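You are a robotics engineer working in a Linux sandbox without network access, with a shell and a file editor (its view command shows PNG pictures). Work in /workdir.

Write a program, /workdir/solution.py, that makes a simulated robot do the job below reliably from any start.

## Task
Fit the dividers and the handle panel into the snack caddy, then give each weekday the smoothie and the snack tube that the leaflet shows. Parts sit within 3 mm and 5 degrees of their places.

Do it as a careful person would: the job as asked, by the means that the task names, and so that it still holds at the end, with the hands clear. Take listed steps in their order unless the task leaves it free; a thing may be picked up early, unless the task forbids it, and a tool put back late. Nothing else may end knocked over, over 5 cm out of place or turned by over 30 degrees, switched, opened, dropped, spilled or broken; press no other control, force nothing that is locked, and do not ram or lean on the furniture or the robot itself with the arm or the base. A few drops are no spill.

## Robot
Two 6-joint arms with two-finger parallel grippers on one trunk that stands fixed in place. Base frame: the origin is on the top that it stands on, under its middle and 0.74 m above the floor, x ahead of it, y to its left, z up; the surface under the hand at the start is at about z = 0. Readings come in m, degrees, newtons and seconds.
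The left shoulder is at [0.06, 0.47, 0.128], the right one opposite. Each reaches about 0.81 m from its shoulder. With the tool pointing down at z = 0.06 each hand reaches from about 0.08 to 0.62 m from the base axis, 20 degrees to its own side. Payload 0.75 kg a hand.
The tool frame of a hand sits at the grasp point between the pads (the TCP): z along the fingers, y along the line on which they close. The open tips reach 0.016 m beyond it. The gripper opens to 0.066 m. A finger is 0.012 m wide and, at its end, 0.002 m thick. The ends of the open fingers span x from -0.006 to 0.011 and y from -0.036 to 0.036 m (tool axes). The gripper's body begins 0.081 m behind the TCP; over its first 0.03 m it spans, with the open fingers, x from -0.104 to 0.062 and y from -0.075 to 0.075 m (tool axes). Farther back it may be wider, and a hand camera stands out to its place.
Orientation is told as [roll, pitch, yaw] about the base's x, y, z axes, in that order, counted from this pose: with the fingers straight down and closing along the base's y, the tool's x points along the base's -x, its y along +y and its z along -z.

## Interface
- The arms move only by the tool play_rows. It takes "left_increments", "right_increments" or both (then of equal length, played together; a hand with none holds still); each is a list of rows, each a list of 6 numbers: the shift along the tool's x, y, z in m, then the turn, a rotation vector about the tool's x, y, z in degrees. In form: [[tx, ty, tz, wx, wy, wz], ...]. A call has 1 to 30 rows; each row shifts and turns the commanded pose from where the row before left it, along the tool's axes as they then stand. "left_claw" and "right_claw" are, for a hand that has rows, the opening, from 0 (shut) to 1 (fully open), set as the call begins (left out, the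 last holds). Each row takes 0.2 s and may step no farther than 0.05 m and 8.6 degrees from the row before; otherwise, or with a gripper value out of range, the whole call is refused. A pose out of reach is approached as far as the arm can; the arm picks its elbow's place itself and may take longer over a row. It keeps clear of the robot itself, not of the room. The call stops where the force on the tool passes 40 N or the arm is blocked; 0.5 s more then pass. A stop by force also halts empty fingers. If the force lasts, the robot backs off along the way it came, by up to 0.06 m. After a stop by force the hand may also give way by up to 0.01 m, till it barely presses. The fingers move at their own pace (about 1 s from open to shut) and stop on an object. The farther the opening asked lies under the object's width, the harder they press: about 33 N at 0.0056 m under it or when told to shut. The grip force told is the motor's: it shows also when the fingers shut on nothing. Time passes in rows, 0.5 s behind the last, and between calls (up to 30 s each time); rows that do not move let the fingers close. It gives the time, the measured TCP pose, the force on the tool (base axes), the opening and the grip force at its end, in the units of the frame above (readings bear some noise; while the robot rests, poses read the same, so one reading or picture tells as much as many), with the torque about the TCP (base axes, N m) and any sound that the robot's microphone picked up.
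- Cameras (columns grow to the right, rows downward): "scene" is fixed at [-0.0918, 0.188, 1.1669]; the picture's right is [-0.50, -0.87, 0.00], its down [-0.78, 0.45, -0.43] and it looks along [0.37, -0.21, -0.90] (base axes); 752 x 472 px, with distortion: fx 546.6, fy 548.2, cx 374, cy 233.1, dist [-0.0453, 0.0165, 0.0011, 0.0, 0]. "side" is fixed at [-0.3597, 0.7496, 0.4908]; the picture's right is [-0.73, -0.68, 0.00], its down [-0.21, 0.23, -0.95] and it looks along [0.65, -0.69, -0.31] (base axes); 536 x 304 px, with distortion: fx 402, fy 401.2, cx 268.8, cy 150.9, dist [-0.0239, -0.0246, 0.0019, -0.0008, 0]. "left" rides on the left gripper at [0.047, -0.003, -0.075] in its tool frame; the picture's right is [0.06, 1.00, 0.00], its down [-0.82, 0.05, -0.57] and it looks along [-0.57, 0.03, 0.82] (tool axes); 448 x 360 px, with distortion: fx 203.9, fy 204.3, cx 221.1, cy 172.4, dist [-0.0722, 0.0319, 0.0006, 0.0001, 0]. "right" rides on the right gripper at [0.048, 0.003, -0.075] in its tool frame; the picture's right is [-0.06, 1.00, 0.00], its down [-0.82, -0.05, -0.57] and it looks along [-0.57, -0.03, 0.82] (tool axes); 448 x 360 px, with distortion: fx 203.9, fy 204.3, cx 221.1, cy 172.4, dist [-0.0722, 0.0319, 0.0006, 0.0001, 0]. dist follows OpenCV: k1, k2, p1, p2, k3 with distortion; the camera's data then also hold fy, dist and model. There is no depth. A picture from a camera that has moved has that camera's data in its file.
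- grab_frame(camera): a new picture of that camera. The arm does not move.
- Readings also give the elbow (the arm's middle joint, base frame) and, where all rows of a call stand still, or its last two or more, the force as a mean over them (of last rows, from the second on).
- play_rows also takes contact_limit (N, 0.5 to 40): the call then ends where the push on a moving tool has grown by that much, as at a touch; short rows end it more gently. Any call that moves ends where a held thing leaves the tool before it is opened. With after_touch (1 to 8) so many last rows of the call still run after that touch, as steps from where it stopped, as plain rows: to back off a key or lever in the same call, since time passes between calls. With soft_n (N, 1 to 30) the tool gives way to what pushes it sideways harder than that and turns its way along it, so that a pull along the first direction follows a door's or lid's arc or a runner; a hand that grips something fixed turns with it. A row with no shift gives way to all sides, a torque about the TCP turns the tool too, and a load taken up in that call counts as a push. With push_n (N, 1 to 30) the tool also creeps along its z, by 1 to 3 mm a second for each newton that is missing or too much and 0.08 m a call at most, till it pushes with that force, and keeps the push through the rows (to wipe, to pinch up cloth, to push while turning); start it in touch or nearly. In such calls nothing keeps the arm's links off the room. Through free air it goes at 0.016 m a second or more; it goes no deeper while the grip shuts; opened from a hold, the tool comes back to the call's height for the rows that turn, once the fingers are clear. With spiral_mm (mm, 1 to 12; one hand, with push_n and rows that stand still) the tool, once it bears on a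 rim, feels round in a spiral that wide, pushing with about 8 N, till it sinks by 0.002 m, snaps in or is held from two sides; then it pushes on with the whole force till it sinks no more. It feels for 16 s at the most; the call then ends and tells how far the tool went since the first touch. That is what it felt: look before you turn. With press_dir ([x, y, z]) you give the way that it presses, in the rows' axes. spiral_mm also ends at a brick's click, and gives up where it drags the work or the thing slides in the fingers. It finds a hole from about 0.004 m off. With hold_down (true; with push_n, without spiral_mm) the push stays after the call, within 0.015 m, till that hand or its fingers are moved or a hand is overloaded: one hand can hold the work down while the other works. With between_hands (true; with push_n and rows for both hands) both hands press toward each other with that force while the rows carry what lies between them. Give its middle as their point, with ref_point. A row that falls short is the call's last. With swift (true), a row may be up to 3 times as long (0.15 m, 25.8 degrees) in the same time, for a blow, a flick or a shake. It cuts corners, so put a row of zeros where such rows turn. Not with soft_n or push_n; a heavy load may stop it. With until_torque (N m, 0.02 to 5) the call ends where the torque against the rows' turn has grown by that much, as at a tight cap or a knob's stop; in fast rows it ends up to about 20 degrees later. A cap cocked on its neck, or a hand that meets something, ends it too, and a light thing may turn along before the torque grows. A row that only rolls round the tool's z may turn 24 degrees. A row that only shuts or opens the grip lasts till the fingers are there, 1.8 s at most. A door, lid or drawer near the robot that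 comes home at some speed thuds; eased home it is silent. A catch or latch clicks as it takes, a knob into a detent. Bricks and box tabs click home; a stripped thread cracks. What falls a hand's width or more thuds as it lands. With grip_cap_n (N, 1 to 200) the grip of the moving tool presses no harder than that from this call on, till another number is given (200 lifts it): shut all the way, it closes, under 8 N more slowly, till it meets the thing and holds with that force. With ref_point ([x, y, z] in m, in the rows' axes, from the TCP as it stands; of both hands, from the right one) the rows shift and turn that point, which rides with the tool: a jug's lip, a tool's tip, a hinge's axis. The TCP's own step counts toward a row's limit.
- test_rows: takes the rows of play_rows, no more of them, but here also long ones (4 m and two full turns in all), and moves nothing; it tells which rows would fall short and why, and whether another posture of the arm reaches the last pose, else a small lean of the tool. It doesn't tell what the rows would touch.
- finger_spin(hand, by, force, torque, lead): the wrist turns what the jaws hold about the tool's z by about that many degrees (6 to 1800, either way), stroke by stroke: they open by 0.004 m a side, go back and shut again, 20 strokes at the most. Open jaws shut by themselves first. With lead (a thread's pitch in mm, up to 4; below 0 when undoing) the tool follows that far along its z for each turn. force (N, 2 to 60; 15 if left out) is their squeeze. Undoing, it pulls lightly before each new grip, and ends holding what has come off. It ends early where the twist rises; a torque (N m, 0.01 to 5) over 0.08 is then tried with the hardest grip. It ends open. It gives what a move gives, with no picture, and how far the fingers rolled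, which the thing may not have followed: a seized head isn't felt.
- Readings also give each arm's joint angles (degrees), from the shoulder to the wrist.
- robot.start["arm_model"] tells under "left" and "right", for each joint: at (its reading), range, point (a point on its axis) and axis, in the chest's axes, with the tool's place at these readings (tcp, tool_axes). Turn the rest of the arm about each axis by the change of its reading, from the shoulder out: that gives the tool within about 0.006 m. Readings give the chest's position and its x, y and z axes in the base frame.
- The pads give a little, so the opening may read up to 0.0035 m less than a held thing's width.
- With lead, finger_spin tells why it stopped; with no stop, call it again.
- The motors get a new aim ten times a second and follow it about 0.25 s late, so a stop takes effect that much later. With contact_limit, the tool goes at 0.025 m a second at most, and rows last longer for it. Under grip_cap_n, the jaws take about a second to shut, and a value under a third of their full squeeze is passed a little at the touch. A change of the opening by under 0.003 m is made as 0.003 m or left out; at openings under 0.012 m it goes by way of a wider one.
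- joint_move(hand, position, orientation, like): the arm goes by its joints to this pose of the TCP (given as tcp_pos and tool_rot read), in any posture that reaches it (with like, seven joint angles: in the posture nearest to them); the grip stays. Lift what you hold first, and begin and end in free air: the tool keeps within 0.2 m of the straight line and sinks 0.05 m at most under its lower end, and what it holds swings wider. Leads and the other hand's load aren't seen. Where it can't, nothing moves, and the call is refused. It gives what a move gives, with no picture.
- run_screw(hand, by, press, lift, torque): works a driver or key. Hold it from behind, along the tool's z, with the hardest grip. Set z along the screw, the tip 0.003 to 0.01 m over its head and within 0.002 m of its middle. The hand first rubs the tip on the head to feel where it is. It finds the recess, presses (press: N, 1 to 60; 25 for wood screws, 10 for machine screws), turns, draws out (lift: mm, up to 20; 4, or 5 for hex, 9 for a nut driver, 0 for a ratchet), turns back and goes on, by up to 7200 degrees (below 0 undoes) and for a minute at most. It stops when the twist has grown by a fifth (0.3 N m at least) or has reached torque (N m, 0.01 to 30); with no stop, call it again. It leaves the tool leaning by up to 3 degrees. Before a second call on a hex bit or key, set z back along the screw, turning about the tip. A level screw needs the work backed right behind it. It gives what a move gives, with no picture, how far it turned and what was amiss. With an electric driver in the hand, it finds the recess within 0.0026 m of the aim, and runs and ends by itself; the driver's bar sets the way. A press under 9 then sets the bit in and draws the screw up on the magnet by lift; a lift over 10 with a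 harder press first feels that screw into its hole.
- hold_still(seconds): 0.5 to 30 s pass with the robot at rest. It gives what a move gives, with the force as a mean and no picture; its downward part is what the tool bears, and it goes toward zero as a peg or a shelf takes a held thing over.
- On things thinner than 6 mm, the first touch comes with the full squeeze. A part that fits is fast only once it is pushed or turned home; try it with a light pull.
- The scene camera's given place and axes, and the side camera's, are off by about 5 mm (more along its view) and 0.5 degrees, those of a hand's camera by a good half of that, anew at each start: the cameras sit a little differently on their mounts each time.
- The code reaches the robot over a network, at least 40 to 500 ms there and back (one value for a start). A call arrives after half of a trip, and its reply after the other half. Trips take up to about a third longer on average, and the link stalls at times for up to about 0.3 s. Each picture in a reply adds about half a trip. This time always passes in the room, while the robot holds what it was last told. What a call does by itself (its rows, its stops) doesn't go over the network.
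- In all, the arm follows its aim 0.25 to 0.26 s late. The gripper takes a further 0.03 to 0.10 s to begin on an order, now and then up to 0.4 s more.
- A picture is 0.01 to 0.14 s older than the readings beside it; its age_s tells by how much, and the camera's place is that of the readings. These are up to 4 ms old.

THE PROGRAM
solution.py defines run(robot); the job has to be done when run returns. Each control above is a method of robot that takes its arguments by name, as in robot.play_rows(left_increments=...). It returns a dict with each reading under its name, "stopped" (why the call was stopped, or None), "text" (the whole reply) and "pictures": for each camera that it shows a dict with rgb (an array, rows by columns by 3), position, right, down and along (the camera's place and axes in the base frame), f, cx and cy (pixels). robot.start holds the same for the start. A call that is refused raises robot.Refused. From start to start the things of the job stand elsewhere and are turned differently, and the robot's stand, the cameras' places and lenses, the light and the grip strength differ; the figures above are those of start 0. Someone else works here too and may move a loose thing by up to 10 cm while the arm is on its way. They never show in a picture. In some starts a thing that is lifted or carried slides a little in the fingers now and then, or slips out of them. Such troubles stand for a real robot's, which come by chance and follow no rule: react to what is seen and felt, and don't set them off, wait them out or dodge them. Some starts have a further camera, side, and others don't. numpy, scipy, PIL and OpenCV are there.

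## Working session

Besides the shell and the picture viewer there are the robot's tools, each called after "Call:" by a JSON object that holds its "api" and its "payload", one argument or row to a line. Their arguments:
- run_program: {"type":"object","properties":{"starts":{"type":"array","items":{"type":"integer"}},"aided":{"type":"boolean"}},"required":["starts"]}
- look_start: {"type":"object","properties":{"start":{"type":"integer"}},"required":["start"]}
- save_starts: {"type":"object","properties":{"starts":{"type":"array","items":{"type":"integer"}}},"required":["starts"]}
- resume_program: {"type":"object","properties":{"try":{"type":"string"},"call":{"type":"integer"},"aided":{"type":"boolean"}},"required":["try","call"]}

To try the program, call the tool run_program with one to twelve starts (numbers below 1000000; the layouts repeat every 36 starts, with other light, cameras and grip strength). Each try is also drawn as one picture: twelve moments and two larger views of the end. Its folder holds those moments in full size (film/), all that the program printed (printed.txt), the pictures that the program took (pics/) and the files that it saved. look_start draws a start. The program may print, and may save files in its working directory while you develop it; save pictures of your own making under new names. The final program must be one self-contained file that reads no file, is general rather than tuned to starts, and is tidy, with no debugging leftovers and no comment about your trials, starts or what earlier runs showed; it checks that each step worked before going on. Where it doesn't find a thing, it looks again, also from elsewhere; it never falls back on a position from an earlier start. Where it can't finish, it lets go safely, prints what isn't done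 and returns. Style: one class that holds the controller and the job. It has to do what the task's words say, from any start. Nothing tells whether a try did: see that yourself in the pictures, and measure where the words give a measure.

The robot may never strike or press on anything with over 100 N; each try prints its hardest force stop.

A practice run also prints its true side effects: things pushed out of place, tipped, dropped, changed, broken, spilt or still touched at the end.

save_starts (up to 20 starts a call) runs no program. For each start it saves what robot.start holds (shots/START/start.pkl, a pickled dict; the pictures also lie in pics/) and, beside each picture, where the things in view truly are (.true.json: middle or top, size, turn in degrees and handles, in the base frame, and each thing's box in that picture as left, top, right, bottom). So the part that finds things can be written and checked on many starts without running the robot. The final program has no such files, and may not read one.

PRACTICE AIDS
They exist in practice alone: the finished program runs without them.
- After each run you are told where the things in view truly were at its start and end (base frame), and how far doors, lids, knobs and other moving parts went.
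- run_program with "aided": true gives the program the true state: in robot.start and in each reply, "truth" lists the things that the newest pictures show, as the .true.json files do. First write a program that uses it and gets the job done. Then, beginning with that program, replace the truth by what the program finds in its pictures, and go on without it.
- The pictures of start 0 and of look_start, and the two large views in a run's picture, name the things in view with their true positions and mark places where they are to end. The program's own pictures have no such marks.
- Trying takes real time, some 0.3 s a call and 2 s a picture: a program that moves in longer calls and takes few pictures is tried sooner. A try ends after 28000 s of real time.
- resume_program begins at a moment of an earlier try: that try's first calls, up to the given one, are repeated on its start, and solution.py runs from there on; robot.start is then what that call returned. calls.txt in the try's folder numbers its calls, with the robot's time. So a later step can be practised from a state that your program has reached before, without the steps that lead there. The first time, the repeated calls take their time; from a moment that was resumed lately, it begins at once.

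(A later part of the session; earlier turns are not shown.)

```bash
cd /workdir && ls && wc -l src/*.py && cat src/00_geometry.py
```

```text
__pycache__
core.py
dev.py
exp
mk.sh
mont.py
old
ov1.py
pics
rackviews.pkl
runs
shots
solution.py
src
start0
t1.pkl
t1.py
t10.py
t11.py
t12.py
t13.py
t2.pkl
t2.py
t3.py
t4.py
t5.py
t6.py
t7.py
t8.py
t9.py
v
  181 src/00_geometry.py
  286 src/10_vision.py
  154 src/20_models.py
  268 src/50_robot.py
  144 src/60_parts.py
 1033 total
"""Assembles the snack caddy and fills it as its leaflet shows.

Things are found by laying edge models over the pictures. The same fits tell where each hand truly is,
so every grip and every insertion is aimed by sight and checked afterwards.
"""
from functools import lru_cache
from types import SimpleNamespace as Record

import cv2
import numpy as np
from scipy.spatial import ConvexHull
from scipy.spatial.transform import Rotation

# ---------------------------------------------------------------- poses (4 x 4; metres and degrees)

DOWN = np.diag([-1.0, 1.0, -1.0])
LINK_TO_TOOL = np.array([[0.0, 0, 1], [0, 1, 0], [-1, 0, 0]])


def rot(axis, degrees):
    c, s = np.cos(np.radians(degrees)), np.sin(np.radians(degrees))
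    if axis == "x":
        return np.array([[1, 0, 0], [0, c, -s], [0, s, c]])
    if axis == "y":
        return np.array([[c, 0, s], [0, 1, 0], [-s, 0, c]])
    return np.array([[c, -s, 0], [s, c, 0], [0, 0, 1]])


def pose(position=(0, 0, 0), rotation=None):
    T = np.eye(4)
    T[:3, 3] = position
    if rotation is not None:
        T[:3, :3] = rotation
    return T


def flat_pose(x, y, yaw, z=0.0):
    return pose((x, y, z), rot("z", yaw))


def tool_pose(position, yaw, lean=0.0):
    """Fingers down, turned by yaw; a positive lean swings the wrist to the hand camera's side."""
    return pose(position, rot("z", yaw) @ rot("y", -lean) @ DOWN)


def raised(T, height):
    return pose((0, 0, height)) @ T


def inv(T):
    return pose(-T[:3, :3].T @ T[:3, 3], T[:3, :3].T)


def apply(T, points):
    return np.asarray(points, float) @ T[:3, :3].T + T[:3, 3]


def twist(v):
    """The pose that a shift and a rotation vector make."""
    return pose(v[:3], cv2.Rodrigues(np.radians(np.array(v[3:], float)))[0])


def untwist(T):
    return np.r_[T[:3, 3], Rotation.from_matrix(T[:3, :3]).as_rotvec(degrees=True)]


def between(A, B, step, turn):
    """Poses on the straight way from A to B, the last of them B."""
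    v = untwist(inv(A) @ B)
    count = int(np.ceil(max(np.linalg.norm(v[:3]) / step, np.linalg.norm(v[3:]) / turn, 1e-9)))
    return [A @ twist(v * (k + 1) / count) for k in range(count)]


def wrap(degrees, period=360.0):
    return (degrees + period / 2) % period - period / 2


def bearing(vector):
    return np.degrees(np.arctan2(vector[1], vector[0]))


def tilt(T):
    return np.degrees(np.arccos(np.clip(T[2, 2], -1, 1)))


def jacobian(function, x, steps):
    """Changes of the function for one step of each unknown."""
    base = function(x)
    return np.stack([(function(x + 1e-3 * step) - base) * 1e3 for step in np.diag(steps)], -1)


# ---------------------------------------------------------------- arm kinematics
# Joints: waist, shoulder, elbow, forearm roll, wrist pitch, tool roll.

def make_chain(model, chest):
    points = np.array(model["point"]) + chest
    mirror = np.sign(model["axis"][0][2])
    signs = np.array([mirror, 1, 1, mirror, 1, mirror])
    q = np.delete(model["at"], 2) * signs
    elbow = rot("z", -q[0]) @ (points[3] - points[1])
    return Record(shoulder=points[1], signs=signs, limits=np.delete(np.array(model["range"]), 2, axis=0),
                  upper=np.linalg.norm(elbow), fore=np.linalg.norm(points[5] - points[3]),
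                  hand=np.linalg.norm(model["tcp"] + chest - points[5]),
                  bend=np.degrees(np.arctan2(elbow[0], elbow[2])) - q[1])


def links(chain, q):
    """Elbow, wrist and tool pose."""
    waist = rot("z", q[0])
    elbow = chain.shoulder + waist @ rot("y", q[1] + chain.bend)[:, 2] * chain.upper
    forearm = waist @ rot("y", q[1] + q[2] - 90)
    wrist = elbow + forearm[:, 0] * chain.fore
    R = forearm @ rot("x", q[3]) @ rot("y", q[4]) @ rot("x", q[5]) @ LINK_TO_TOOL
    return elbow, wrist, pose(wrist + R[:, 2] * chain.hand, R)


def forward(chain, q):
    return links(chain, q)[2]


def solve(chain, T, near=None):
    """Joints for a tool pose, continuing from the joints near if given; None where it is out of reach."""
    d = T[:3, 3] - T[:3, 2] * chain.hand - chain.shoulder
    span, upper, fore = np.linalg.norm(d), chain.upper, chain.fore
    if not 0.08 < span < upper + fore:
        return None
    at_shoulder = np.arccos((upper ** 2 + span ** 2 - fore ** 2) / (2 * upper * span))
    at_elbow = np.arccos((upper ** 2 + fore ** 2 - span ** 2) / (2 * upper * fore))
    shoulder = np.degrees(np.arctan2(np.hypot(d[0], d[1]), d[2]) - at_shoulder) - chain.bend
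    elbow = 180 - np.degrees(at_elbow) + chain.bend
    M = (rot("z", bearing(d)) @ rot("y", shoulder + elbow - 90)).T @ T[:3, :3] @ LINK_TO_TOOL.T
    pitch = np.degrees(np.arccos(np.clip(M[0, 0], -1, 1)))
    q = np.array([bearing(d), shoulder, elbow, bearing((-M[2, 0], M[1, 0])), pitch, bearing((M[0, 2], M[0, 1]))])
    return q if near is None else near + wrap(q - near)


def joint_room(chain, q):
    """Degrees left to the nearest joint limit, to the stretched elbow and to the straight wrist."""
    if q is None:
        return -90.0
    return min((q - chain.limits[:, 0]).min(), (chain.limits[:, 1] - q).min(), q[2] - chain.bend - 24, q[4] - 14)


def give(chain, q):
    """For each joint, how far it sags under the arm's weight and how far its friction lets it trail."""
    elbow, wrist, T = links(chain, q)
    outward = rot("z", q[0])[:, 0]
    upper, fore, hand = np.diff([chain.shoulder, elbow, wrist, T[:3, 3]], axis=0) @ outward
    sag = np.array([0, 2.85 * upper + 2 * fore + 1.1 * hand, 2 * fore + 1.1 * hand, 0, 1.8 * hand, 0])
    return sag, np.array([0.3, 0.17 + 0.45 * abs(sag[1]), 0.42, 0.15, 0.12, 0.3])


def reach(chain, T, room=3.0):
    """Joints for a tool pose that lies comfortably within reach, else None."""
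    q = solve(chain, T)
    return q if joint_room(chain, q) >= room else None


def straight_way(chain, q, T, step, turn=4.0):
    """Joints along the straight way from the joints q to the tool pose T, as far as it is within reach."""
    way = [q]
    for goal in between(forward(chain, q), T, step, turn):
        q = solve(chain, goal, q)
        if q is None or (q < chain.limits[:, 0]).any() or (q > chain.limits[:, 1]).any():
            break
        way.append(q)
    return way


def swung_way(a, b, step=5.0):
    return list(np.linspace(a, b, int(np.linalg.norm((b - a) * [1, 1, 1, 0.6, 0.6, 0.6]) / step) + 2))


def way_aloft(chain, q, height):
    """Straight up as far as the arm reaches, then on to the height by swinging the shoulder back."""
    way, T = [q], forward(chain, q)
    while T[2, 3] < height - 1e-4 and len(way) < 40:
        higher = solve(chain, raised(T, min(0.02, height - T[2, 3])), way[-1])
        way.append(higher if joint_room(chain, higher) > 3 else way[-1] - [0, 2.0, 0, 0, 0, 0])
        T = forward(chain, way[-1])
    return way
```

```bash
cd /workdir && cat src/10_vision.py src/20_models.py
```

```text
# ---------------------------------------------------------------- cameras

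def make_camera(picture):
    """A picture with its lens and its pose T (x right, y down, z along the view)."""
    u, _, vt = np.linalg.svd(np.array([picture["right"], picture["down"], picture["along"]]).T)
    rgb = np.ascontiguousarray(picture["rgb"])
    log = np.log(rgb.astype(np.float32) + 14)
    tint = np.dstack([log[..., 0] - log[..., 1], log[..., 1] - log[..., 2]])
    return Record(rgb=rgb, size=np.array(rgb.shape[1::-1]), T=pose(picture["position"], u @ vt), maps={},
                  K=np.array([[picture["f"], 0, picture["cx"]], [0, picture.get("fy", picture["f"]), picture["cy"]],
                              [0, 0, 1.0]]), dist=np.array(picture.get("dist", np.zeros(5)), float),
                  channels=np.dstack([cv2.GaussianBlur(log.mean(2), (0, 0), 0.5),
                                      1.2 * cv2.GaussianBlur(tint, (0, 0), 0.9)]))


def to_pixels(camera, local):
    """Pixels of points in the camera's axes; points far outside the view stay outside it."""
    z = np.maximum(local[..., 2], 1e-4)
    x, y = local[..., 0] / z, local[..., 1] / z
    r2 = np.minimum(x * x + y * y, 3.0)
    k1, k2, p1, p2, k3 = camera.dist
    gain = 1 + r2 * (k1 + r2 * (k2 + r2 * k3))
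    xc, yc = np.clip(x, -2, 2), np.clip(y, -2, 2)
    u = x * gain + 2 * p1 * xc * yc + p2 * (r2 + 2 * xc * xc)
    v = y * gain + p1 * (r2 + 2 * yc * yc) + 2 * p2 * xc * yc
    return np.stack([camera.K[0, 0] * u + camera.K[0, 2], camera.K[1, 1] * v + camera.K[1, 2]], -1)


def project(camera, points):
    return to_pixels(camera, apply(inv(camera.T), points))


def in_picture(camera, pixels, border=3):
    return (pixels > border).all(-1) & (pixels < camera.size - 1 - border).all(-1)


def on_level(camera, pixels, z):
    """Where the rays through the pixels meet the height z."""
    flat = cv2.undistortPoints(np.asarray(pixels, float).reshape(-1, 1, 2), camera.K, camera.dist)[:, 0]
    rays = np.c_[flat, np.ones(len(flat))] @ camera.T[:3, :3].T
    return camera.T[:3, 3] + rays * ((z - camera.T[2, 3]) / rays[:, 2:])


def pick(image, pixels):
    """The image's values at a grid of pixels."""
    return cv2.remap(image, pixels.astype(np.float32), None, cv2.INTER_LINEAR, borderMode=cv2.BORDER_REPLICATE)


# ---------------------------------------------------------------- shapes
# A shape has edges to look for (ends, the way to the darker side if known, weight)
# and convex solids (sets of planes) that hide what lies behind them.

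def new_shape():
    return Record(edges=np.zeros((0, 10)), solids=[])


def add_edge(shape, a, b, darker=(0, 0, 0), weight=1.0):
    shape.edges = np.vstack([shape.edges, np.r_[a, b, darker, weight]])


def add_solid(shape, corners, margin=-0.0002):
    planes = np.unique(np.round(ConvexHull(corners).equations, 7), axis=0)
    planes[:, 3] -= margin
    shape.solids.append(planes)


def add_block(shape, xs, ys, zs, margin=-0.0002):
    add_solid(shape, [(x, y, z) for x in xs for y in ys for z in zs], margin)


def add_shape(shape, other, T, edges=True):
    if edges:
        e = other.edges
        moved = np.c_[apply(T, e[:, :3]), apply(T, e[:, 3:6]), e[:, 6:9] @ T[:3, :3].T, e[:, 9]]
        shape.edges = np.vstack([shape.edges, moved])
    back = inv(T)
    shape.solids += [planes @ back for planes in other.solids]
    return shape


def hidden(shape, eye, points):
    """Which points have one of the shape's solids between them and the eye."""
    result = np.zeros(len(points), bool)
    for planes in shape.solids:
        slope = planes[:, :3] @ (points - eye).T
        slope[slope == 0] = 1e-12
        t = -(planes[:, :3] @ eye + planes[:, 3])[:, None] / slope
        result |= np.where(slope < 0, t, 0).max(0) < np.minimum(np.where(slope > 0, t, 1).min(0), 1)
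    return result


# ---------------------------------------------------------------- edge fitting

DIRECTIONS = 8
FAIR_STEP = 0.035


def colour_steps(camera, pixels, normals, polarity, reach):
    """Offsets along the normals of the five strongest colour steps, and their strengths from 0 to 1."""
    if not len(pixels):
        return np.zeros((0, 5)), np.zeros((0, 5))
    s = np.arange(-reach - 1.5, reach + 1.6, 0.5)
    along = normals[:, ::-1] * [1, -1]
    profile = sum(pick(camera.channels, (pixels + shift * along)[:, None] + s[:, None] * normals[:, None])
                  for shift in (-1.5, -0.5, 0.5, 1.5)) / 4
    slope = (profile[:, 4:] + profile[:, 3:-1] - profile[:, 1:-3] - profile[:, :-4]) / 3
    size = np.linalg.norm(slope, axis=2)
    left, mid, right = size[:, :-2], size[:, 1:-1], size[:, 2:]
    offsets = s[3:-3] + 0.25 * (right - left) / np.maximum(2 * mid - left - right, 1e-6)
    strength = mid ** 2 / (mid ** 2 + FAIR_STEP ** 2) * ((mid >= left) & (mid > right))
    strength *= np.where(slope[:, 1:-1, 0] * polarity[:, None] > 0.3 * mid, 0.1, 1.0)
    best = np.argsort(-strength, axis=1)[:, :5]
    return np.take_along_axis(offsets, best, 1), np.take_along_axis(strength, best, 1)


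def edge_field(channels):
    """Strength and direction of the colour steps in an image."""
    gx, gy = (cv2.Sobel(channels, -1, *order, scale=1 / 8) for order in ((1, 0), (0, 1)))
    xx, xy, yy = (cv2.GaussianBlur((a * b).sum(2), (0, 0), 0.8) for a, b in ((gx, gx), (gx, gy), (gy, gy)))
    power = np.hypot(2 * xy, xx - yy)
    return power / (power + 1.5 * FAIR_STEP ** 2), 0.5 * np.arctan2(2 * xy, xx - yy)


def edge_nearness(field, angle, blur):
    """How much more edge with its normal at that angle lies near each pixel than round about."""
    aligned = np.cos(field[1] - np.float32(angle))
    for _ in range(4):
        aligned *= aligned
    aligned *= field[0]
    return cv2.GaussianBlur(aligned, (0, 0), blur) - 0.5 * cv2.GaussianBlur(aligned, (0, 0), 3 * blur)


def nearness_maps(camera, blur):
    if blur not in camera.maps:
        field = camera.maps.get("field") or camera.maps.setdefault("field", edge_field(camera.channels))
        camera.maps[blur] = np.array([np.pad(edge_nearness(field, k * np.pi / DIRECTIONS, blur)[1:-1, 1:-1], 1)
                                      for k in range(DIRECTIONS)])
    return camera.maps[blur]


def make_sight(camera, shape, place, cover=None, weight=1.0):
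    """One shape in one picture. place(x) is its pose in the camera's axes for the unknowns x;
    cover holds what else may hide it, in the camera's axes."""
    return Record(camera=camera, shape=shape, place=place, cover=cover, weight=weight)


def sample_edges(sight, x, spacing=4.0):
    """Spreads points over the edges that the camera sees."""
    camera, T, edges = sight.camera, sight.place(x), sight.shape.edges
    ends = np.clip(to_pixels(camera, apply(T, edges[:, :6].reshape(-1, 2, 3))), -600, 1200)
    counts = np.clip(np.linalg.norm(ends[:, 0] - ends[:, 1], axis=1) / spacing + 0.6, 0, 120).astype(int)
    index = np.repeat(np.arange(len(edges)), counts)
    share = (np.arange(len(index)) - np.repeat(np.cumsum(counts) - counts, counts) + 0.5) / counts[index]
    e = edges[index]
    points = e[:, :3] + share[:, None] * (e[:, 3:6] - e[:, :3])
    local = apply(T, points)
    pixels = to_pixels(camera, local)
    keep = (local[:, 2] > 0.02) & in_picture(camera, pixels)
    if sight.cover:
        keep[keep] = ~hidden(sight.cover, np.zeros(3), local[keep])
    keep[keep] = ~hidden(sight.shape, inv(T)[:3, 3], points[keep])
    sight.points, sight.pixels, e = points[keep], pixels[keep], e[keep]
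    along = to_pixels(camera, apply(T, sight.points + 1e-3 * (e[:, 3:6] - e[:, :3]))) - sight.pixels
    sight.normals = along[:, ::-1] * [-1, 1] / np.maximum(np.linalg.norm(along, axis=1), 1e-9)[:, None]
    darker = to_pixels(camera, apply(T, sight.points + 1e-4 * e[:, 6:9])) - sight.pixels
    sight.polarity = np.sign((darker * sight.normals).sum(1)) * e[:, 6:9].any(1)
    sight.weights = e[:, 9] * sight.weight


def point_shifts(sights, x):
    return np.vstack([to_pixels(s.camera, apply(s.place(x), s.points)) - s.pixels for s in sights])


def refine(sights, spread, x=None, stages=((3.0, 2.0, 1.4), (1.4, 1.0, 0.8, 0.8))):
    """Moves the unknowns x, which scatter by spread round zero, till the shapes lie on the pictures' edges.
    Gives x, its covariance, the matched share of the edges (score) and their amount (support)."""
    spread = np.array(spread, float)
    x = np.zeros(len(spread)) if x is None else x
    for widths in stages:
        for s in sights:
            sample_edges(s, x)
        steps = [colour_steps(s.camera, s.pixels, s.normals, s.polarity, np.ceil(2.5 * widths[0])) for s in sights]
        offsets, strengths = (np.vstack(column) for column in zip(*steps))
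        normals, weights = np.vstack([s.normals for s in sights]), np.concatenate([s.weights for s in sights])
        slopes = np.einsum("nak,na->nk", jacobian(lambda v: point_shifts(sights, v), x, spread), normals)
        for width in widths:
            across = (point_shifts(sights, x) * normals).sum(1)
            z, step = x / spread, np.zeros(len(x))
            for _ in range(4):
                miss = offsets - (across + slopes @ step)[:, None]
                like = strengths * np.exp(-0.5 * (miss / width) ** 2)
                match = like.max(1)
                like *= (weights / (like.sum(1) + 0.25))[:, None] / width ** 2
                info = (slopes.T * like.sum(1)) @ slopes + np.eye(len(x))
                step += np.linalg.solve(info, slopes.T @ (like * miss).sum(1) - z - step)
            x = x + step * spread
    support = float(match @ weights)
    score = support / max(weights.sum(), 1e-9)
    return Record(x=x, cov=np.linalg.inv(info) * np.outer(spread, spread), score=score, support=support,
                  merit=support * score - 0.5 * ((x / spread) ** 2).sum())


def guesses(sights, spread, count):
    """The most promising, mutually different values of the unknowns within about two spreads."""
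    rng, size = np.random.default_rng(0), len(spread)
    parts = []
    for s in sights:
        sample_edges(s, np.zeros(size), spacing=7.0)
        angles = np.arctan2(s.normals[:, 1], s.normals[:, 0])
        slopes = jacobian(lambda v: point_shifts([s], v), np.zeros(size), spread).astype(np.float32)
        parts.append((s, np.round(angles / np.pi * DIRECTIONS).astype(int) % DIRECTIONS, slopes))
    stacked = np.vstack([slopes.reshape(-1, size) for _, _, slopes in parts])
    if not len(stacked):
        return [np.zeros(size)]
    metric = 2 * stacked.T @ stacked / len(stacked)

    def value(z, blur):
        total = -0.075 * (z ** 2).sum(1)
        for s, directions, slopes in parts:
            u, v = (np.clip(s.pixels[:, k].astype(np.float32) + 0.5 + z @ slopes[:, k].T, 0, s.camera.size[k] - 1)
                    .astype(np.int32) for k in (0, 1))
            total = total + nearness_maps(s.camera, blur)[directions, v, u] @ s.weights * blur
        return total

    def distinct(z, values, number, apart):
        chosen, order = [], np.argsort(-values)[:1500]
        while len(order) and len(chosen) < number:
            chosen.append(order[0])
            d = z[order] - z[order[0]]
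            order = order[((d @ metric) * d).sum(1) > apart ** 2]
        return z[chosen]

    z = rng.normal(size=(int(np.clip(25 * np.trace(metric), 600, 8000)), size)).astype(np.float32)
    z = distinct(z, value(z, 3.0), 20, 5.0)
    for blur, reach in ((3.0, 3.5), (3.0, 2.5), (1.4, 2.0), (1.4, 1.5), (1.4, 1.0)):
        root = np.linalg.cholesky(np.linalg.inv(metric * size / reach ** 2 / 1.5 + 3 * np.eye(size)))
        tries = (z[:, None] + rng.normal(size=(len(z), 50, size)) @ root.T).astype(np.float32)
        tries[:, 0] = z
        values = value(tries.reshape(-1, size), blur).reshape(len(z), -1)
        z = tries[np.arange(len(z)), values.argmax(1)]
    return list(distinct(z, values.max(1), count, 3.0) * spread)


def search(sights, spread, count=3):
    """Like refine, but the shapes may lie far from where they are expected."""
    spread = np.array(spread, float)
    fits = [refine(sights, spread, x, ((2.0, 1.4), (1.2, 0.9))) for x in guesses(sights, spread, count)]
    return refine(sights, spread, max(fits, key=lambda fit: fit.merit).x, ((1.2, 0.9, 0.8),))


def locate(camera, shape, level, cover=None, base=0.0, turns=360, count=8):
    """Finds an upright shape anywhere on the table by its square-set edges at the height level."""
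    cell, half = 0.0025, 190
    middle = np.array([0.3, 0.05])
    axis = (np.arange(2 * half + 1) - half) * cell
    grid = np.dstack([*np.meshgrid(axis + middle[0], axis + middle[1]), np.full((len(axis),) * 2, base + level)])
    field = edge_field(pick(camera.channels, project(camera, grid)))
    lines = [e for e in shape.edges if max(abs(e[2] - level), abs(e[5] - level)) < 0.002]
    found = []
    for yaw in np.arange(0, 90, 3.0):
        maps = [edge_nearness(field, np.radians(yaw + 90 * k), 1.4) for k in (1, 0)]
        for quarter in range(turns // 90):
            R, total = rot("z", yaw + 90 * quarter), np.zeros((2 * half - 140,) * 2, np.float32)
            for e in lines:
                run = e[3:6] - e[:3]
                steps = int(np.linalg.norm(run) / 0.012)
                for k in range(steps):
                    u, v = np.round((R @ (e[:3] + run * (k + 0.5) / steps))[:2] / cell).astype(int) + 70
                    total += maps[(quarter + (abs(run[1]) > abs(run[0]))) % 2][v:v + len(total), u:u + len(total)]
            for _ in range(2):
                v, u = np.unravel_index(total.argmax(), total.shape)
                found.append((total[v, u], *(middle + axis[[u + 70, v + 70]]), yaw + 90 * quarter))
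                cv2.circle(total, (int(u), int(v)), 8, -1.0, -1)
    tried, best = [], None
    for _, x, y, yaw in sorted(found, reverse=True):
        if len(tried) < count and all(np.hypot(x - a, y - b) > 0.012 or abs(wrap(yaw - c, turns)) > 8
                                      for a, b, c in tried):
            tried.append((x, y, yaw))
            sight = make_sight(camera, shape, lambda v: inv(camera.T) @ flat_pose(x + v[0], y + v[1], yaw + v[2],
                                                                                  base + v[3]), cover)
            fit = search([sight], (0.005, 0.005, 2.0, 0.006), 2)
            if best is None or fit.merit > best.merit:
                best, fit.place = fit, fit.x[:3] + (x, y, yaw)
    return best


# ---------------------------------------------------------------- the things of the job
# The caddy's axes: x along it from Monday to Friday, y from the weekday strip to the back, z up from its foot.

LENGTH, WIDTH, RIM, FLOOR, WALL, PAD = 0.132, 0.058, 0.0555, 0.0065, 0.006, 0.003
GROOVES = (-0.075, -0.025, 0.025, 0.075)
STRIP = (0.019, 0.041)
BOARD_TOP = 0.009
DIVIDER = Record(length=0.0515, height=0.049, thickness=0.004)
PANEL = Record(length=0.125, height=0.125, thickness=0.006)
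RACK_PLACES = [flat_pose(0, y, 0, BOARD_TOP) for y in (-0.09, -0.03, 0.03, 0.09)] + [flat_pose(0.115, 0, 90, BOARD_TOP)]
SEATS = [flat_pose(x, 0, 90, FLOOR) for x in GROOVES] + [flat_pose(0, 0, 0, FLOOR)]


@lru_cache(None)
def caddy_shape():
    shape = new_shape()
    add_block(shape, (-LENGTH, LENGTH), (-WIDTH, WIDTH), (0, FLOOR))
    top = RIM - 0.0005
    for turn in (0, 90, 180, 270):
        half, depth, grooves, gap = (WIDTH, LENGTH, (0.0,), 0.0034) if turn % 180 else (LENGTH, WIDTH, GROOVES, 0.0025)
        face, end = depth - WALL - PAD, half - WALL - PAD
        side = new_shape()
        add_block(side, (-half, half), (depth - WALL, depth), (0, top))
        add_edge(side, (-half, depth, top), (half, depth, top), weight=0.7)
        add_edge(side, (-half, depth, 0), (half, depth, 0), weight=0.5)
        add_edge(side, (half, depth, 0), (half, depth, top), weight=0.7)
        add_edge(side, (end, face, FLOOR), (end, face, top), weight=0.3)
        marks = [-end] + [g + s * gap for g in grooves for s in (-1, 1)] + [end]
        for a, b in zip(marks[::2], marks[1::2]):
            add_block(side, (a, b), (face, depth - WALL), (0, top))
            add_edge(side, (a + 0.001, face, top), (b - 0.001, face, top), darker=(0, -1, 0))
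            add_edge(side, (a, face, FLOOR), (b, face, FLOOR), weight=0.3)
        for g in grooves:
            for s in (-1, 1):
                add_edge(side, (g + s * gap, face, FLOOR), (g + s * gap, face, top), darker=(-s, 0, 0), weight=1.5)
        add_shape(shape, side, flat_pose(0, 0, turn))
    return shape


def plate_shape(half_outlines, thickness, half_solids):
    """A plate in the x-z plane, mirrored about x = 0; the figures are millimetres."""
    shape = new_shape()
    faces = (-thickness / 2, thickness / 2)
    for half in half_outlines:
        ring = np.array(half + [(-x, z) for x, z in half[::-1]]) / 1000
        for (x0, z0), (x1, z1) in zip(ring, np.roll(ring, -1, 0)):
            add_edge(shape, (x0, faces[0], z0), (x0, faces[1], z0))
            for y in faces:
                add_edge(shape, (x0, y, z0), (x1, y, z1))
    for corners in half_solids:
        for side in (-1, 1):
            add_solid(shape, [(side * x / 1000, y, z / 1000) for x, z in corners for y in faces])
    return shape


@lru_cache(None)
def divider_shape():
    return plate_shape([[(49.5, 0), (51.5, 2), (51.5, 49), (5.5, 49), (3.7, 47), (3.7, 24.5)]], DIVIDER.thickness,
                       [[(3.7, 0), (49.5, 0), (51.5, 2), (51.5, 49), (5.5, 49), (3.7, 47)],
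                        [(-5, 0), (5, 0), (5, 24.5), (-5, 24.5)]])


@lru_cache(None)
def panel_shape():
    notches = [corner for x in (25, 75) for corner in ((x - 2.6, 0), (x - 2.6, 25), (x + 2.6, 25), (x + 2.6, 0))]
    outline = notches + [(123, 0), (125, 2), (125, 47), (123, 49), (62, 49), (50, 115), (40, 125)]
    feet = [[(a, 0), (b, 0), (b, 26), (a, 26)] for a, b in ((-22.4, 22.4), (27.6, 72.4))]
    return plate_shape([outline, [(29, 89), (36, 96), (36, 104), (29, 111)]], PANEL.thickness, feet + [
        [(77.6, 0), (123, 0), (125, 2), (125, 47), (123, 49), (77.6, 49)], [(-1, 25), (80, 25), (80, 49), (-1, 49)],
        [(-1, 48), (62, 48), (54.7, 89), (-1, 89)], [(36, 88), (54.7, 88), (50, 115), (36, 115)],
        [(-1, 111), (50.7, 111), (50, 115), (40, 125), (-1, 125)]])


@lru_cache(None)
def rack_shape():
    """The board with the rails between which the dividers and the panel stand."""
    shape = new_shape()
    corners = [(-0.07, -0.131), (0.141, -0.131), (0.141, 0.131), (-0.07, 0.131)]
    for a, b in zip(corners, corners[1:] + corners[:1]):
        add_edge(shape, (*a, BOARD_TOP), (*b, BOARD_TOP), weight=0.3)
    for index, place in enumerate(RACK_PLACES):
        length, gap, height = (0.036, 0.0025, 0.011) if index < 4 else (0.072, 0.0035, 0.018)
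        rails = new_shape()
        for side in (-1, 1):
            add_block(rails, (-length, length), (side * gap, side * (gap + 0.006)), (0, height), margin=0.0005)
        add_shape(shape, rails, place)
    return shape


# ---------------------------------------------------------------- the robot
# Sections of a finger: z, its two x, and its two y counted from the pad.

FULL_OPENING, TIP = 0.066, 0.016
FINGER = ((TIP, -0.003, 0.009, 0.0, 0.0015), (-0.025, -0.018, 0.021, 0.004, 0.024),
          (-0.04, -0.026, 0.029, 0.005, 0.026), (-0.065, -0.022, 0.025, 0.006, 0.026))
GRIPPER_BLOCKS = (((-0.03, 0.03), (-0.075, 0.075), (-0.09, -0.063)), ((-0.112, -0.03), (-0.03, 0.03), (-0.125, -0.081)),
                  ((-0.04, 0.04), (-0.04, 0.04), (-0.23, -0.09)), ((0.03, 0.062), (-0.012, 0.012), (-0.087, -0.064)))


@lru_cache(None)
def gripper_shape(millimetres, body=True, margin=0.0):
    """The fingers at an opening, with or without the gripper's body."""
    shape, gap = new_shape(), millimetres / 2000
    for side in (-1, 1):
        for sections in (FINGER[:2], FINGER[1:]):
            add_solid(shape, [(x, side * (gap + y), z) for z, x0, x1, y0, y1 in sections
                              for x in (x0, x1) for y in (y0, y1)], margin)
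    for block in GRIPPER_BLOCKS if body else ():
        add_block(shape, *block, margin)
    return shape


def finger_edges(opening):
    """The edges by which a hand's camera knows its own fingers."""
    shape = new_shape()
    for side in (-1, 1):
        near, far = (0.00836, side * (opening / 2 + 0.0002), 0.0158), (-0.0017, side * (opening / 2 + 0.0002), 0.0158)
        add_edge(shape, near, far, darker=(0, side, 0), weight=3)
        add_edge(shape, far, (-0.02374, side * (opening / 2 + 0.00628), -0.045), darker=(0, side, 0))
        add_edge(shape, np.add(near, (0, side * 0.0004, 0)), (0.01348, side * (opening / 2 + 0.01478), -0.012),
                 darker=(0, 0, -1))
    return shape


def arm_shape(chain, q, opening):
    """A whole arm with its foot, a little thicker than it is."""
    elbow, wrist, T = links(chain, q)
    shape = add_shape(new_shape(), gripper_shape(round(opening * 1000), margin=0.005), T)
    box = np.array([(x, y, z) for x in (-1, 1) for y in (-1, 1) for z in (-1, 1)]) @ rot("z", q[0]).T
    for a, b, half in ((chain.shoulder * [1, 1, 0.4], chain.shoulder, 0.065), (chain.shoulder, elbow, 0.05),
                       (elbow, wrist, 0.04)):
        add_solid(shape, np.vstack([a + half * box, b + half * box]))
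    return shape


def ring(radius, z, count=16):
    angles = np.linspace(0, 2 * np.pi, count, endpoint=False)
    return np.c_[radius * np.cos(angles), radius * np.sin(angles), np.full(count, z)]


def edge_points(shape, spacing=0.006):
    return np.vstack([np.linspace(e[:3], e[3:6], int(np.linalg.norm(e[3:6] - e[:3]) / spacing) + 2) for e in shape.edges])


def gripper_gap(T, opening, points):
    """How far the gripper at the pose T stays from the points and from the table."""
    local = apply(inv(T), points)
    local = local[(abs(local - (-0.025, 0, -0.107)) < (0.11, 0.1, 0.145)).all(1)]
    solids = gripper_shape(round(opening * 1000)).solids
    gaps = [(local @ planes[:, :3].T + planes[:, 3]).max(1).min() for planes in solids] if len(local) else []
    corners = [(x, y, z) for xs, ys, zs in GRIPPER_BLOCKS for x in xs for y in ys for z in zs]
    return min(0.022, apply(T, corners)[:, 2].min() - BOARD_TOP, *gaps)
```

```bash
cd /workdir && cat src/50_robot.py
```

```text
# ---------------------------------------------------------------- the estimate
# One Kalman filter holds how the joints' readings and the cameras' mounts err, where the caddy and the rack stand,
# and how the one thing in focus lies off its noted pose. "slack" is the part of a joint's error that changes as it moves.

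HANDS = ("left", "right")
SLACK = np.array([0.12, 0.15, 0.15, 0.45, 0.45, 0.5])
ARM_SPREADS = {"": (0.8, 0.8, 0.8, 1.7, 1.7, 2.7), " slack": SLACK, " mount": (0.002, 0.002, 0.004, 0.25, 0.25, 0.25)}
SPREADS = {hand + part: spread for hand in HANDS for part, spread in ARM_SPREADS.items()}
SPREADS.update(scene=(0.006, 0.006, 0.01, 0.6, 0.6, 0.6), caddy=(0.05, 0.05, 5), rack=(0.05, 0.05, 5),
               focus=(0.001, 0.001, 0.001, 1, 1, 1))
SCALE = np.concatenate(list(SPREADS.values()))
SLOT = dict(zip(SPREADS, np.split(np.arange(len(SCALE)), np.cumsum([len(s) for s in SPREADS.values()]))))
MODEL_ERROR = np.array([0.0002, 0.0002, 0.0003, 0.12, 0.12, 0.08])
GOOD_SCORE = 0.45


class CaddyJob:
    """Controls both arms and does the job with them."""

    def __init__(self, robot):
        self.robot, self.reading = robot, robot.start
        self.x, self.cov = np.zeros(len(SCALE)), np.diag(SCALE ** 2)
        self.arms = {}
        for hand in HANDS:
            chain = make_chain(robot.start["arm_model"][hand], np.array(robot.start["chest position"]))
            self.arms[hand] = Record(chain=chain, q=solve(chain, self.read_pose(hand)), command=None,
                                     mount=inv(self.read_pose(hand)) @ make_camera(robot.start["pictures"][hand]).T,
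                                     lead=np.zeros((6, 2)), lead_cov=np.tile(np.diag([0.04, 0.015]), (6, 1, 1)))
        self.scene = make_camera(robot.start["pictures"]["scene"]).T
        self.parts = [Record(name="divider" if index < 4 else "handle panel", size=DIVIDER if index < 4 else PANEL,
                             shape=divider_shape() if index < 4 else panel_shape(), on="rack", T=place)
                      for index, place in enumerate(RACK_PLACES)]
        self.focus = None
        self.items, self.room = [], np.vstack([ring(0.05, z) for z in np.arange(0, 0.5, 0.02)])

    # ------------------------------------------------------------ where things are

    def read_pose(self, hand):
        turn = Rotation.from_euler("xyz", self.reading[hand + "_tool_rot"], degrees=True)
        return pose(self.reading[hand + "_tcp_pos"], turn.as_matrix() @ DOWN)

    def opening(self, hand):
        return max(self.reading[hand + "_opening"], 0.0)

    def joints(self, hand, x=None):
        x = self.x if x is None else x
        return self.arms[hand].q + x[SLOT[hand]] + x[SLOT[hand + " slack"]]

    def frame(self, name, x=None):
        """The pose of a tool ("left"), a camera ("left camera"), the caddy, the rack or the table."""
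        x = self.x if x is None else x
        owner, _, camera = name.partition(" ")
        if owner in HANDS:
            T = forward(self.arms[owner].chain, self.joints(owner, x))
            return T @ self.arms[owner].mount @ twist(x[SLOT[owner + " mount"]]) if camera else T
        if owner == "scene":
            return self.scene @ twist(x[SLOT["scene"]])
        return np.eye(4) if owner == "table" else flat_pose(*x[SLOT[owner]])

    def place(self, thing, x=None):
        """A thing's pose T is noted in the frame that it is on."""
        x = self.x if x is None else x
        T = self.frame(thing.on, x) @ thing.T
        return T @ twist(x[SLOT["focus"]]) if thing is self.focus else T

    def attend(self, thing, spread, on=None, T=None):
        """Makes a thing the one in focus, with that spread; it may go with another frame from now on."""
        if self.focus:
            self.focus.T = self.focus.T @ twist(self.x[SLOT["focus"]])
        self.doubt("focus", spread, np.zeros(6))
        self.focus, on = thing, on or thing.on
        thing.T, thing.on = inv(self.frame(on)) @ self.place(thing) if T is None else T, on

    def held(self, hand):
        return next((thing for thing in self.parts + self.items if thing.on == hand), None)

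    def doubt(self, name, spread, value=None):
        """Widens a part of the estimate; with a value, it starts afresh from that."""
        slot = SLOT[name]
        if value is not None:
            self.x[slot], self.cov[slot], self.cov[:, slot] = value, 0, 0
        self.cov[slot, slot] += np.square(spread)

    def obstacles(self, *but):
        """Points on all that a gripper must keep off."""
        clouds = [apply(self.place(thing), edge_points(thing.shape)) for thing in self.parts + self.items
                  if thing.on not in HANDS and not any(thing is other for other in but)]
        if "caddy" not in but:
            clouds.append(apply(self.frame("caddy"), edge_points(caddy_shape())))
        return np.vstack(clouds + [self.room])

    # ------------------------------------------------------------ looking

    def snap(self, name):
        """A new picture, with the robot and what it holds as its cover."""
        camera = make_camera(self.robot.grab_frame(camera=name)["pictures"][name])
        camera.name, camera.T = name + " camera", self.frame(name + " camera")
        return camera

    def cover(self, camera, *but):
        """What may hide something in a picture, in the camera's axes."""
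        shape, back = new_shape(), inv(self.frame(camera.name))
        for hand, arm in self.arms.items():
            if camera.name.startswith(hand):
                add_shape(shape, gripper_shape(round(self.opening(hand) * 1000), False, 0.0015), back @ self.frame(hand))
            else:
                add_shape(shape, arm_shape(arm.chain, self.joints(hand), self.opening(hand)), back)
        for thing in self.parts + self.items:
            if not any(thing is other for other in but):
                add_shape(shape, thing.shape, back @ self.place(thing), edges=False)
        return shape

    def observe(self, camera, shape, where, cover=None, needed=GOOD_SCORE):
        """Fits a shape, which the estimate x puts at where(x), to a picture; a good fit corrects the estimate."""
        def seen(x):
            return inv(self.frame(camera.name, x)) @ where(x)

        expected = seen(self.x)
        H = jacobian(lambda x: untwist(inv(expected) @ seen(x)), self.x, SCALE) / SCALE
        prior = H @ self.cov @ H.T
        wide = 2 * prior + np.diag((2 * MODEL_ERROR) ** 2)
        shrink = np.minimum(1, np.repeat([0.018, 5.0], 3) / np.sqrt(np.diag(wide)))
        root = np.linalg.cholesky(wide * np.outer(shrink, shrink))
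        fit = search([make_sight(camera, shape, lambda z: expected @ twist(root @ z), cover)], np.ones(6))
        if fit.score < needed or fit.support < 12:
            return None
        vague = np.linalg.inv(np.linalg.inv(fit.cov) - 0.999 * np.eye(6))
        noise = 3 * root @ vague @ root.T + np.diag(MODEL_ERROR ** 2)
        gain = self.cov @ H.T @ np.linalg.inv(prior + noise)
        self.x = self.x + gain @ root @ vague @ np.linalg.solve(fit.cov, fit.x)
        keep = np.eye(len(SCALE)) - gain @ H
        self.cov = keep @ self.cov @ keep.T + gain @ noise @ gain.T
        camera.T = self.frame(camera.name)
        return fit

    def look_at(self, name, camera):
        """Fits the caddy or the rack, with the parts that stand in it."""
        shape = add_shape(new_shape(), caddy_shape() if name == "caddy" else rack_shape(), np.eye(4))
        own = [part for part in self.parts if part.on == name]
        for part in own:
            add_shape(shape, part.shape, part.T)
        return self.observe(camera, shape, lambda x: self.frame(name, x), self.cover(camera, *own))

    def find(self, name, camera):
        """Searches the whole table for the caddy or the rack."""
        shape = add_shape(new_shape(), caddy_shape() if name == "caddy" else rack_shape(), np.eye(4))
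        own = [part for part in self.parts if part.on == name]
        for part in own:
            add_shape(shape, part.shape, part.T)
        level, turns = (RIM, 180) if name == "caddy" else (BOARD_TOP + DIVIDER.height, 360)
        fit = locate(camera, shape, level, self.cover(camera, *own), turns=turns)
        if fit.score < GOOD_SCORE:
            return None
        former = self.x[SLOT[name]][2]
        self.doubt(name, SPREADS[name], (*fit.place[:2], former + wrap(fit.place[2] - former, turns)))
        return self.look_at(name, camera)

    def look_at_focus(self, camera):
        cover = add_shape(self.cover(camera, self.focus), caddy_shape(), inv(self.frame(camera.name)) @ self.frame("caddy"))
        return self.observe(camera, self.focus.shape, lambda x: self.place(self.focus, x), cover)

    def viewpoint(self, hand, target, azimuth, elevation, distance):
        """The tool pose from which the hand's camera sees the target, clear of the fingers, along that azimuth."""
        view = rot("z", azimuth) @ rot("y", elevation)[:, 0]
        T = tool_pose(np.subtract(target, distance * view), azimuth, 75 - elevation)
        return T @ pose(-self.arms[hand].mount[:3, 3])

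    def calibrate(self, hand):
        """Finds how a hand's camera sits from where it sees the open fingers."""
        return self.observe(self.snap(hand), finger_edges(self.opening(hand)), lambda x: self.frame(hand, x), needed=0.7)

    # ------------------------------------------------------------ moving

    def take(self, reading):
        """Takes over a new reading; a joint that has moved has a new slack."""
        self.reading = reading
        for hand, arm in self.arms.items():
            q = solve(arm.chain, self.read_pose(hand), arm.q)
            q = np.delete(reading[hand + "_joint angles"], 2) * arm.chain.signs if q is None else q
            keep, slot = np.exp(-abs(q - arm.q) / [10, 10, 10, 3, 3, 3]), SLOT[hand + " slack"]
            self.x[slot] *= keep
            self.cov[slot] *= keep[:, None]
            self.cov[:, slot] *= keep
            self.doubt(hand + " slack", SLACK * np.sqrt(1 - keep ** 2))
            arm.lead_cov += np.diag([0.015, 0.002]) * min(1.0, 0.03 + abs(q - arm.q)[:3].max() / 30)
            arm.q = q

    def anchor(self, hand, T=None):
        """A move by the joints, after which the commanded pose is known exactly."""
        arm = self.arms[hand]
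        T = self.read_pose(hand) if T is None else T
        turn = Rotation.from_matrix(T[:3, :3] @ DOWN).as_euler("xyz", degrees=True)
        like = np.insert(solve(arm.chain, T, arm.q) * arm.chain.signs, 2, 0.0)
        self.take(self.robot.joint_move(hand=hand, position=T[:3, 3].tolist(), orientation=turn.tolist(), like=like.tolist()))
        arm.command, arm.adrift = T, False

    def follow(self, hand, way, opening=None, free=True, **options):
        """Plays a way of true joint angles, leading each joint by its sag and friction.
        In free air, the lead is corrected by how the joints have followed."""
        arm = self.arms[hand]
        error, q, sense, rows = self.joints(hand) - arm.q, arm.q, np.zeros(6), []
        for goal in way:
            moves = abs(goal - error - q) > 0.04
            sense, q = np.where(moves, np.sign(goal - error - q), sense), np.where(moves, goal - error, q)
            sag, band = give(arm.chain, q)
            for aim in between(arm.command, forward(arm.chain, q - sag + arm.lead[:, 0] + sense * (band + arm.lead[:, 1])),
                               0.048, 8.3):
                rows.append(untwist(inv(arm.command) @ aim).tolist())
                arm.command = aim
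        rows.append([0.0] * 6)
        if opening is not None:
            options[hand + "_claw"] = float(np.clip(opening / FULL_OPENING, 0, 1))
        for first in range(0, len(rows), 30):
            self.take(self.robot.play_rows(**{hand + "_increments": rows[first:first + 30]}, **options))
            if self.reading["stopped"]:
                sag, band = give(arm.chain, arm.q)
                arm.command, arm.adrift = forward(arm.chain, arm.q - sag), True
                return False
        miss = q - arm.q
        arm.sense = sense
        if free and abs(miss).max() > 2:
            arm.adrift = True
        elif free:
            H = np.c_[np.ones(6), sense]
            spread = np.einsum("jab,jb->ja", arm.lead_cov, H)
            gain = spread * (abs(sense) / ((spread * H).sum(1) + 0.012))[:, None]
            arm.lead += gain * miss[:, None]
            arm.lead_cov -= gain[:, :, None] * spread[:, None, :]
        return True

    def move(self, hand, T, step=0.015, **options):
        """Straight to the tool pose T; gives what is left of the way, in the table's axes."""
        way = straight_way(self.arms[hand].chain, self.joints(hand), T, step)
        self.follow(hand, way[1:] or way, **options)
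        return T[:3, 3] - self.frame(hand)[:3, 3]

    def settle(self, hand, T, tolerance=0.0009, tries=3):
        """Goes on correcting till the tool is at T; its height matters less."""
        for _ in range(tries):
            now = self.frame(hand)
            shift, turn = (now - T)[:3, 3] * [1, 1, 0.35], untwist(inv(T) @ now)[3:]
            if max(np.linalg.norm(shift), np.linalg.norm(turn) * 0.0014) < tolerance:
                break
            self.move(hand, T)

    def grip(self, hand, opening, force=200):
        """Moves the fingers alone; gives the opening at which they come to rest."""
        self.take(self.robot.play_rows(**{hand + "_increments": [[0.0] * 6], hand + "_claw": min(opening / FULL_OPENING, 1.0)},
                                       grip_cap_n=force))
        return self.opening(hand)

    def travel(self, hand, T, opening=None):
        """Up, over everything on the table and down to the tool pose T."""
        arm = self.arms[hand]
        height = 0.27 if self.held(hand) else 0.19
        goal = solve(arm.chain, T)
        up, down = way_aloft(arm.chain, self.joints(hand), height), way_aloft(arm.chain, goal, height)
        if arm.adrift:
            self.follow(hand, up, free=False)
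            self.anchor(hand)
            up = [self.joints(hand)]
        return self.follow(hand, up[1:] + swung_way(up[-1], down[-1])[1:] + down[-2::-1], opening)

    def park(self, hand):
        shoulder = self.arms[hand].chain.shoulder
        self.travel(hand, tool_pose((shoulder[0] + 0.24, shoulder[1], 0.3), 0, 10))
```

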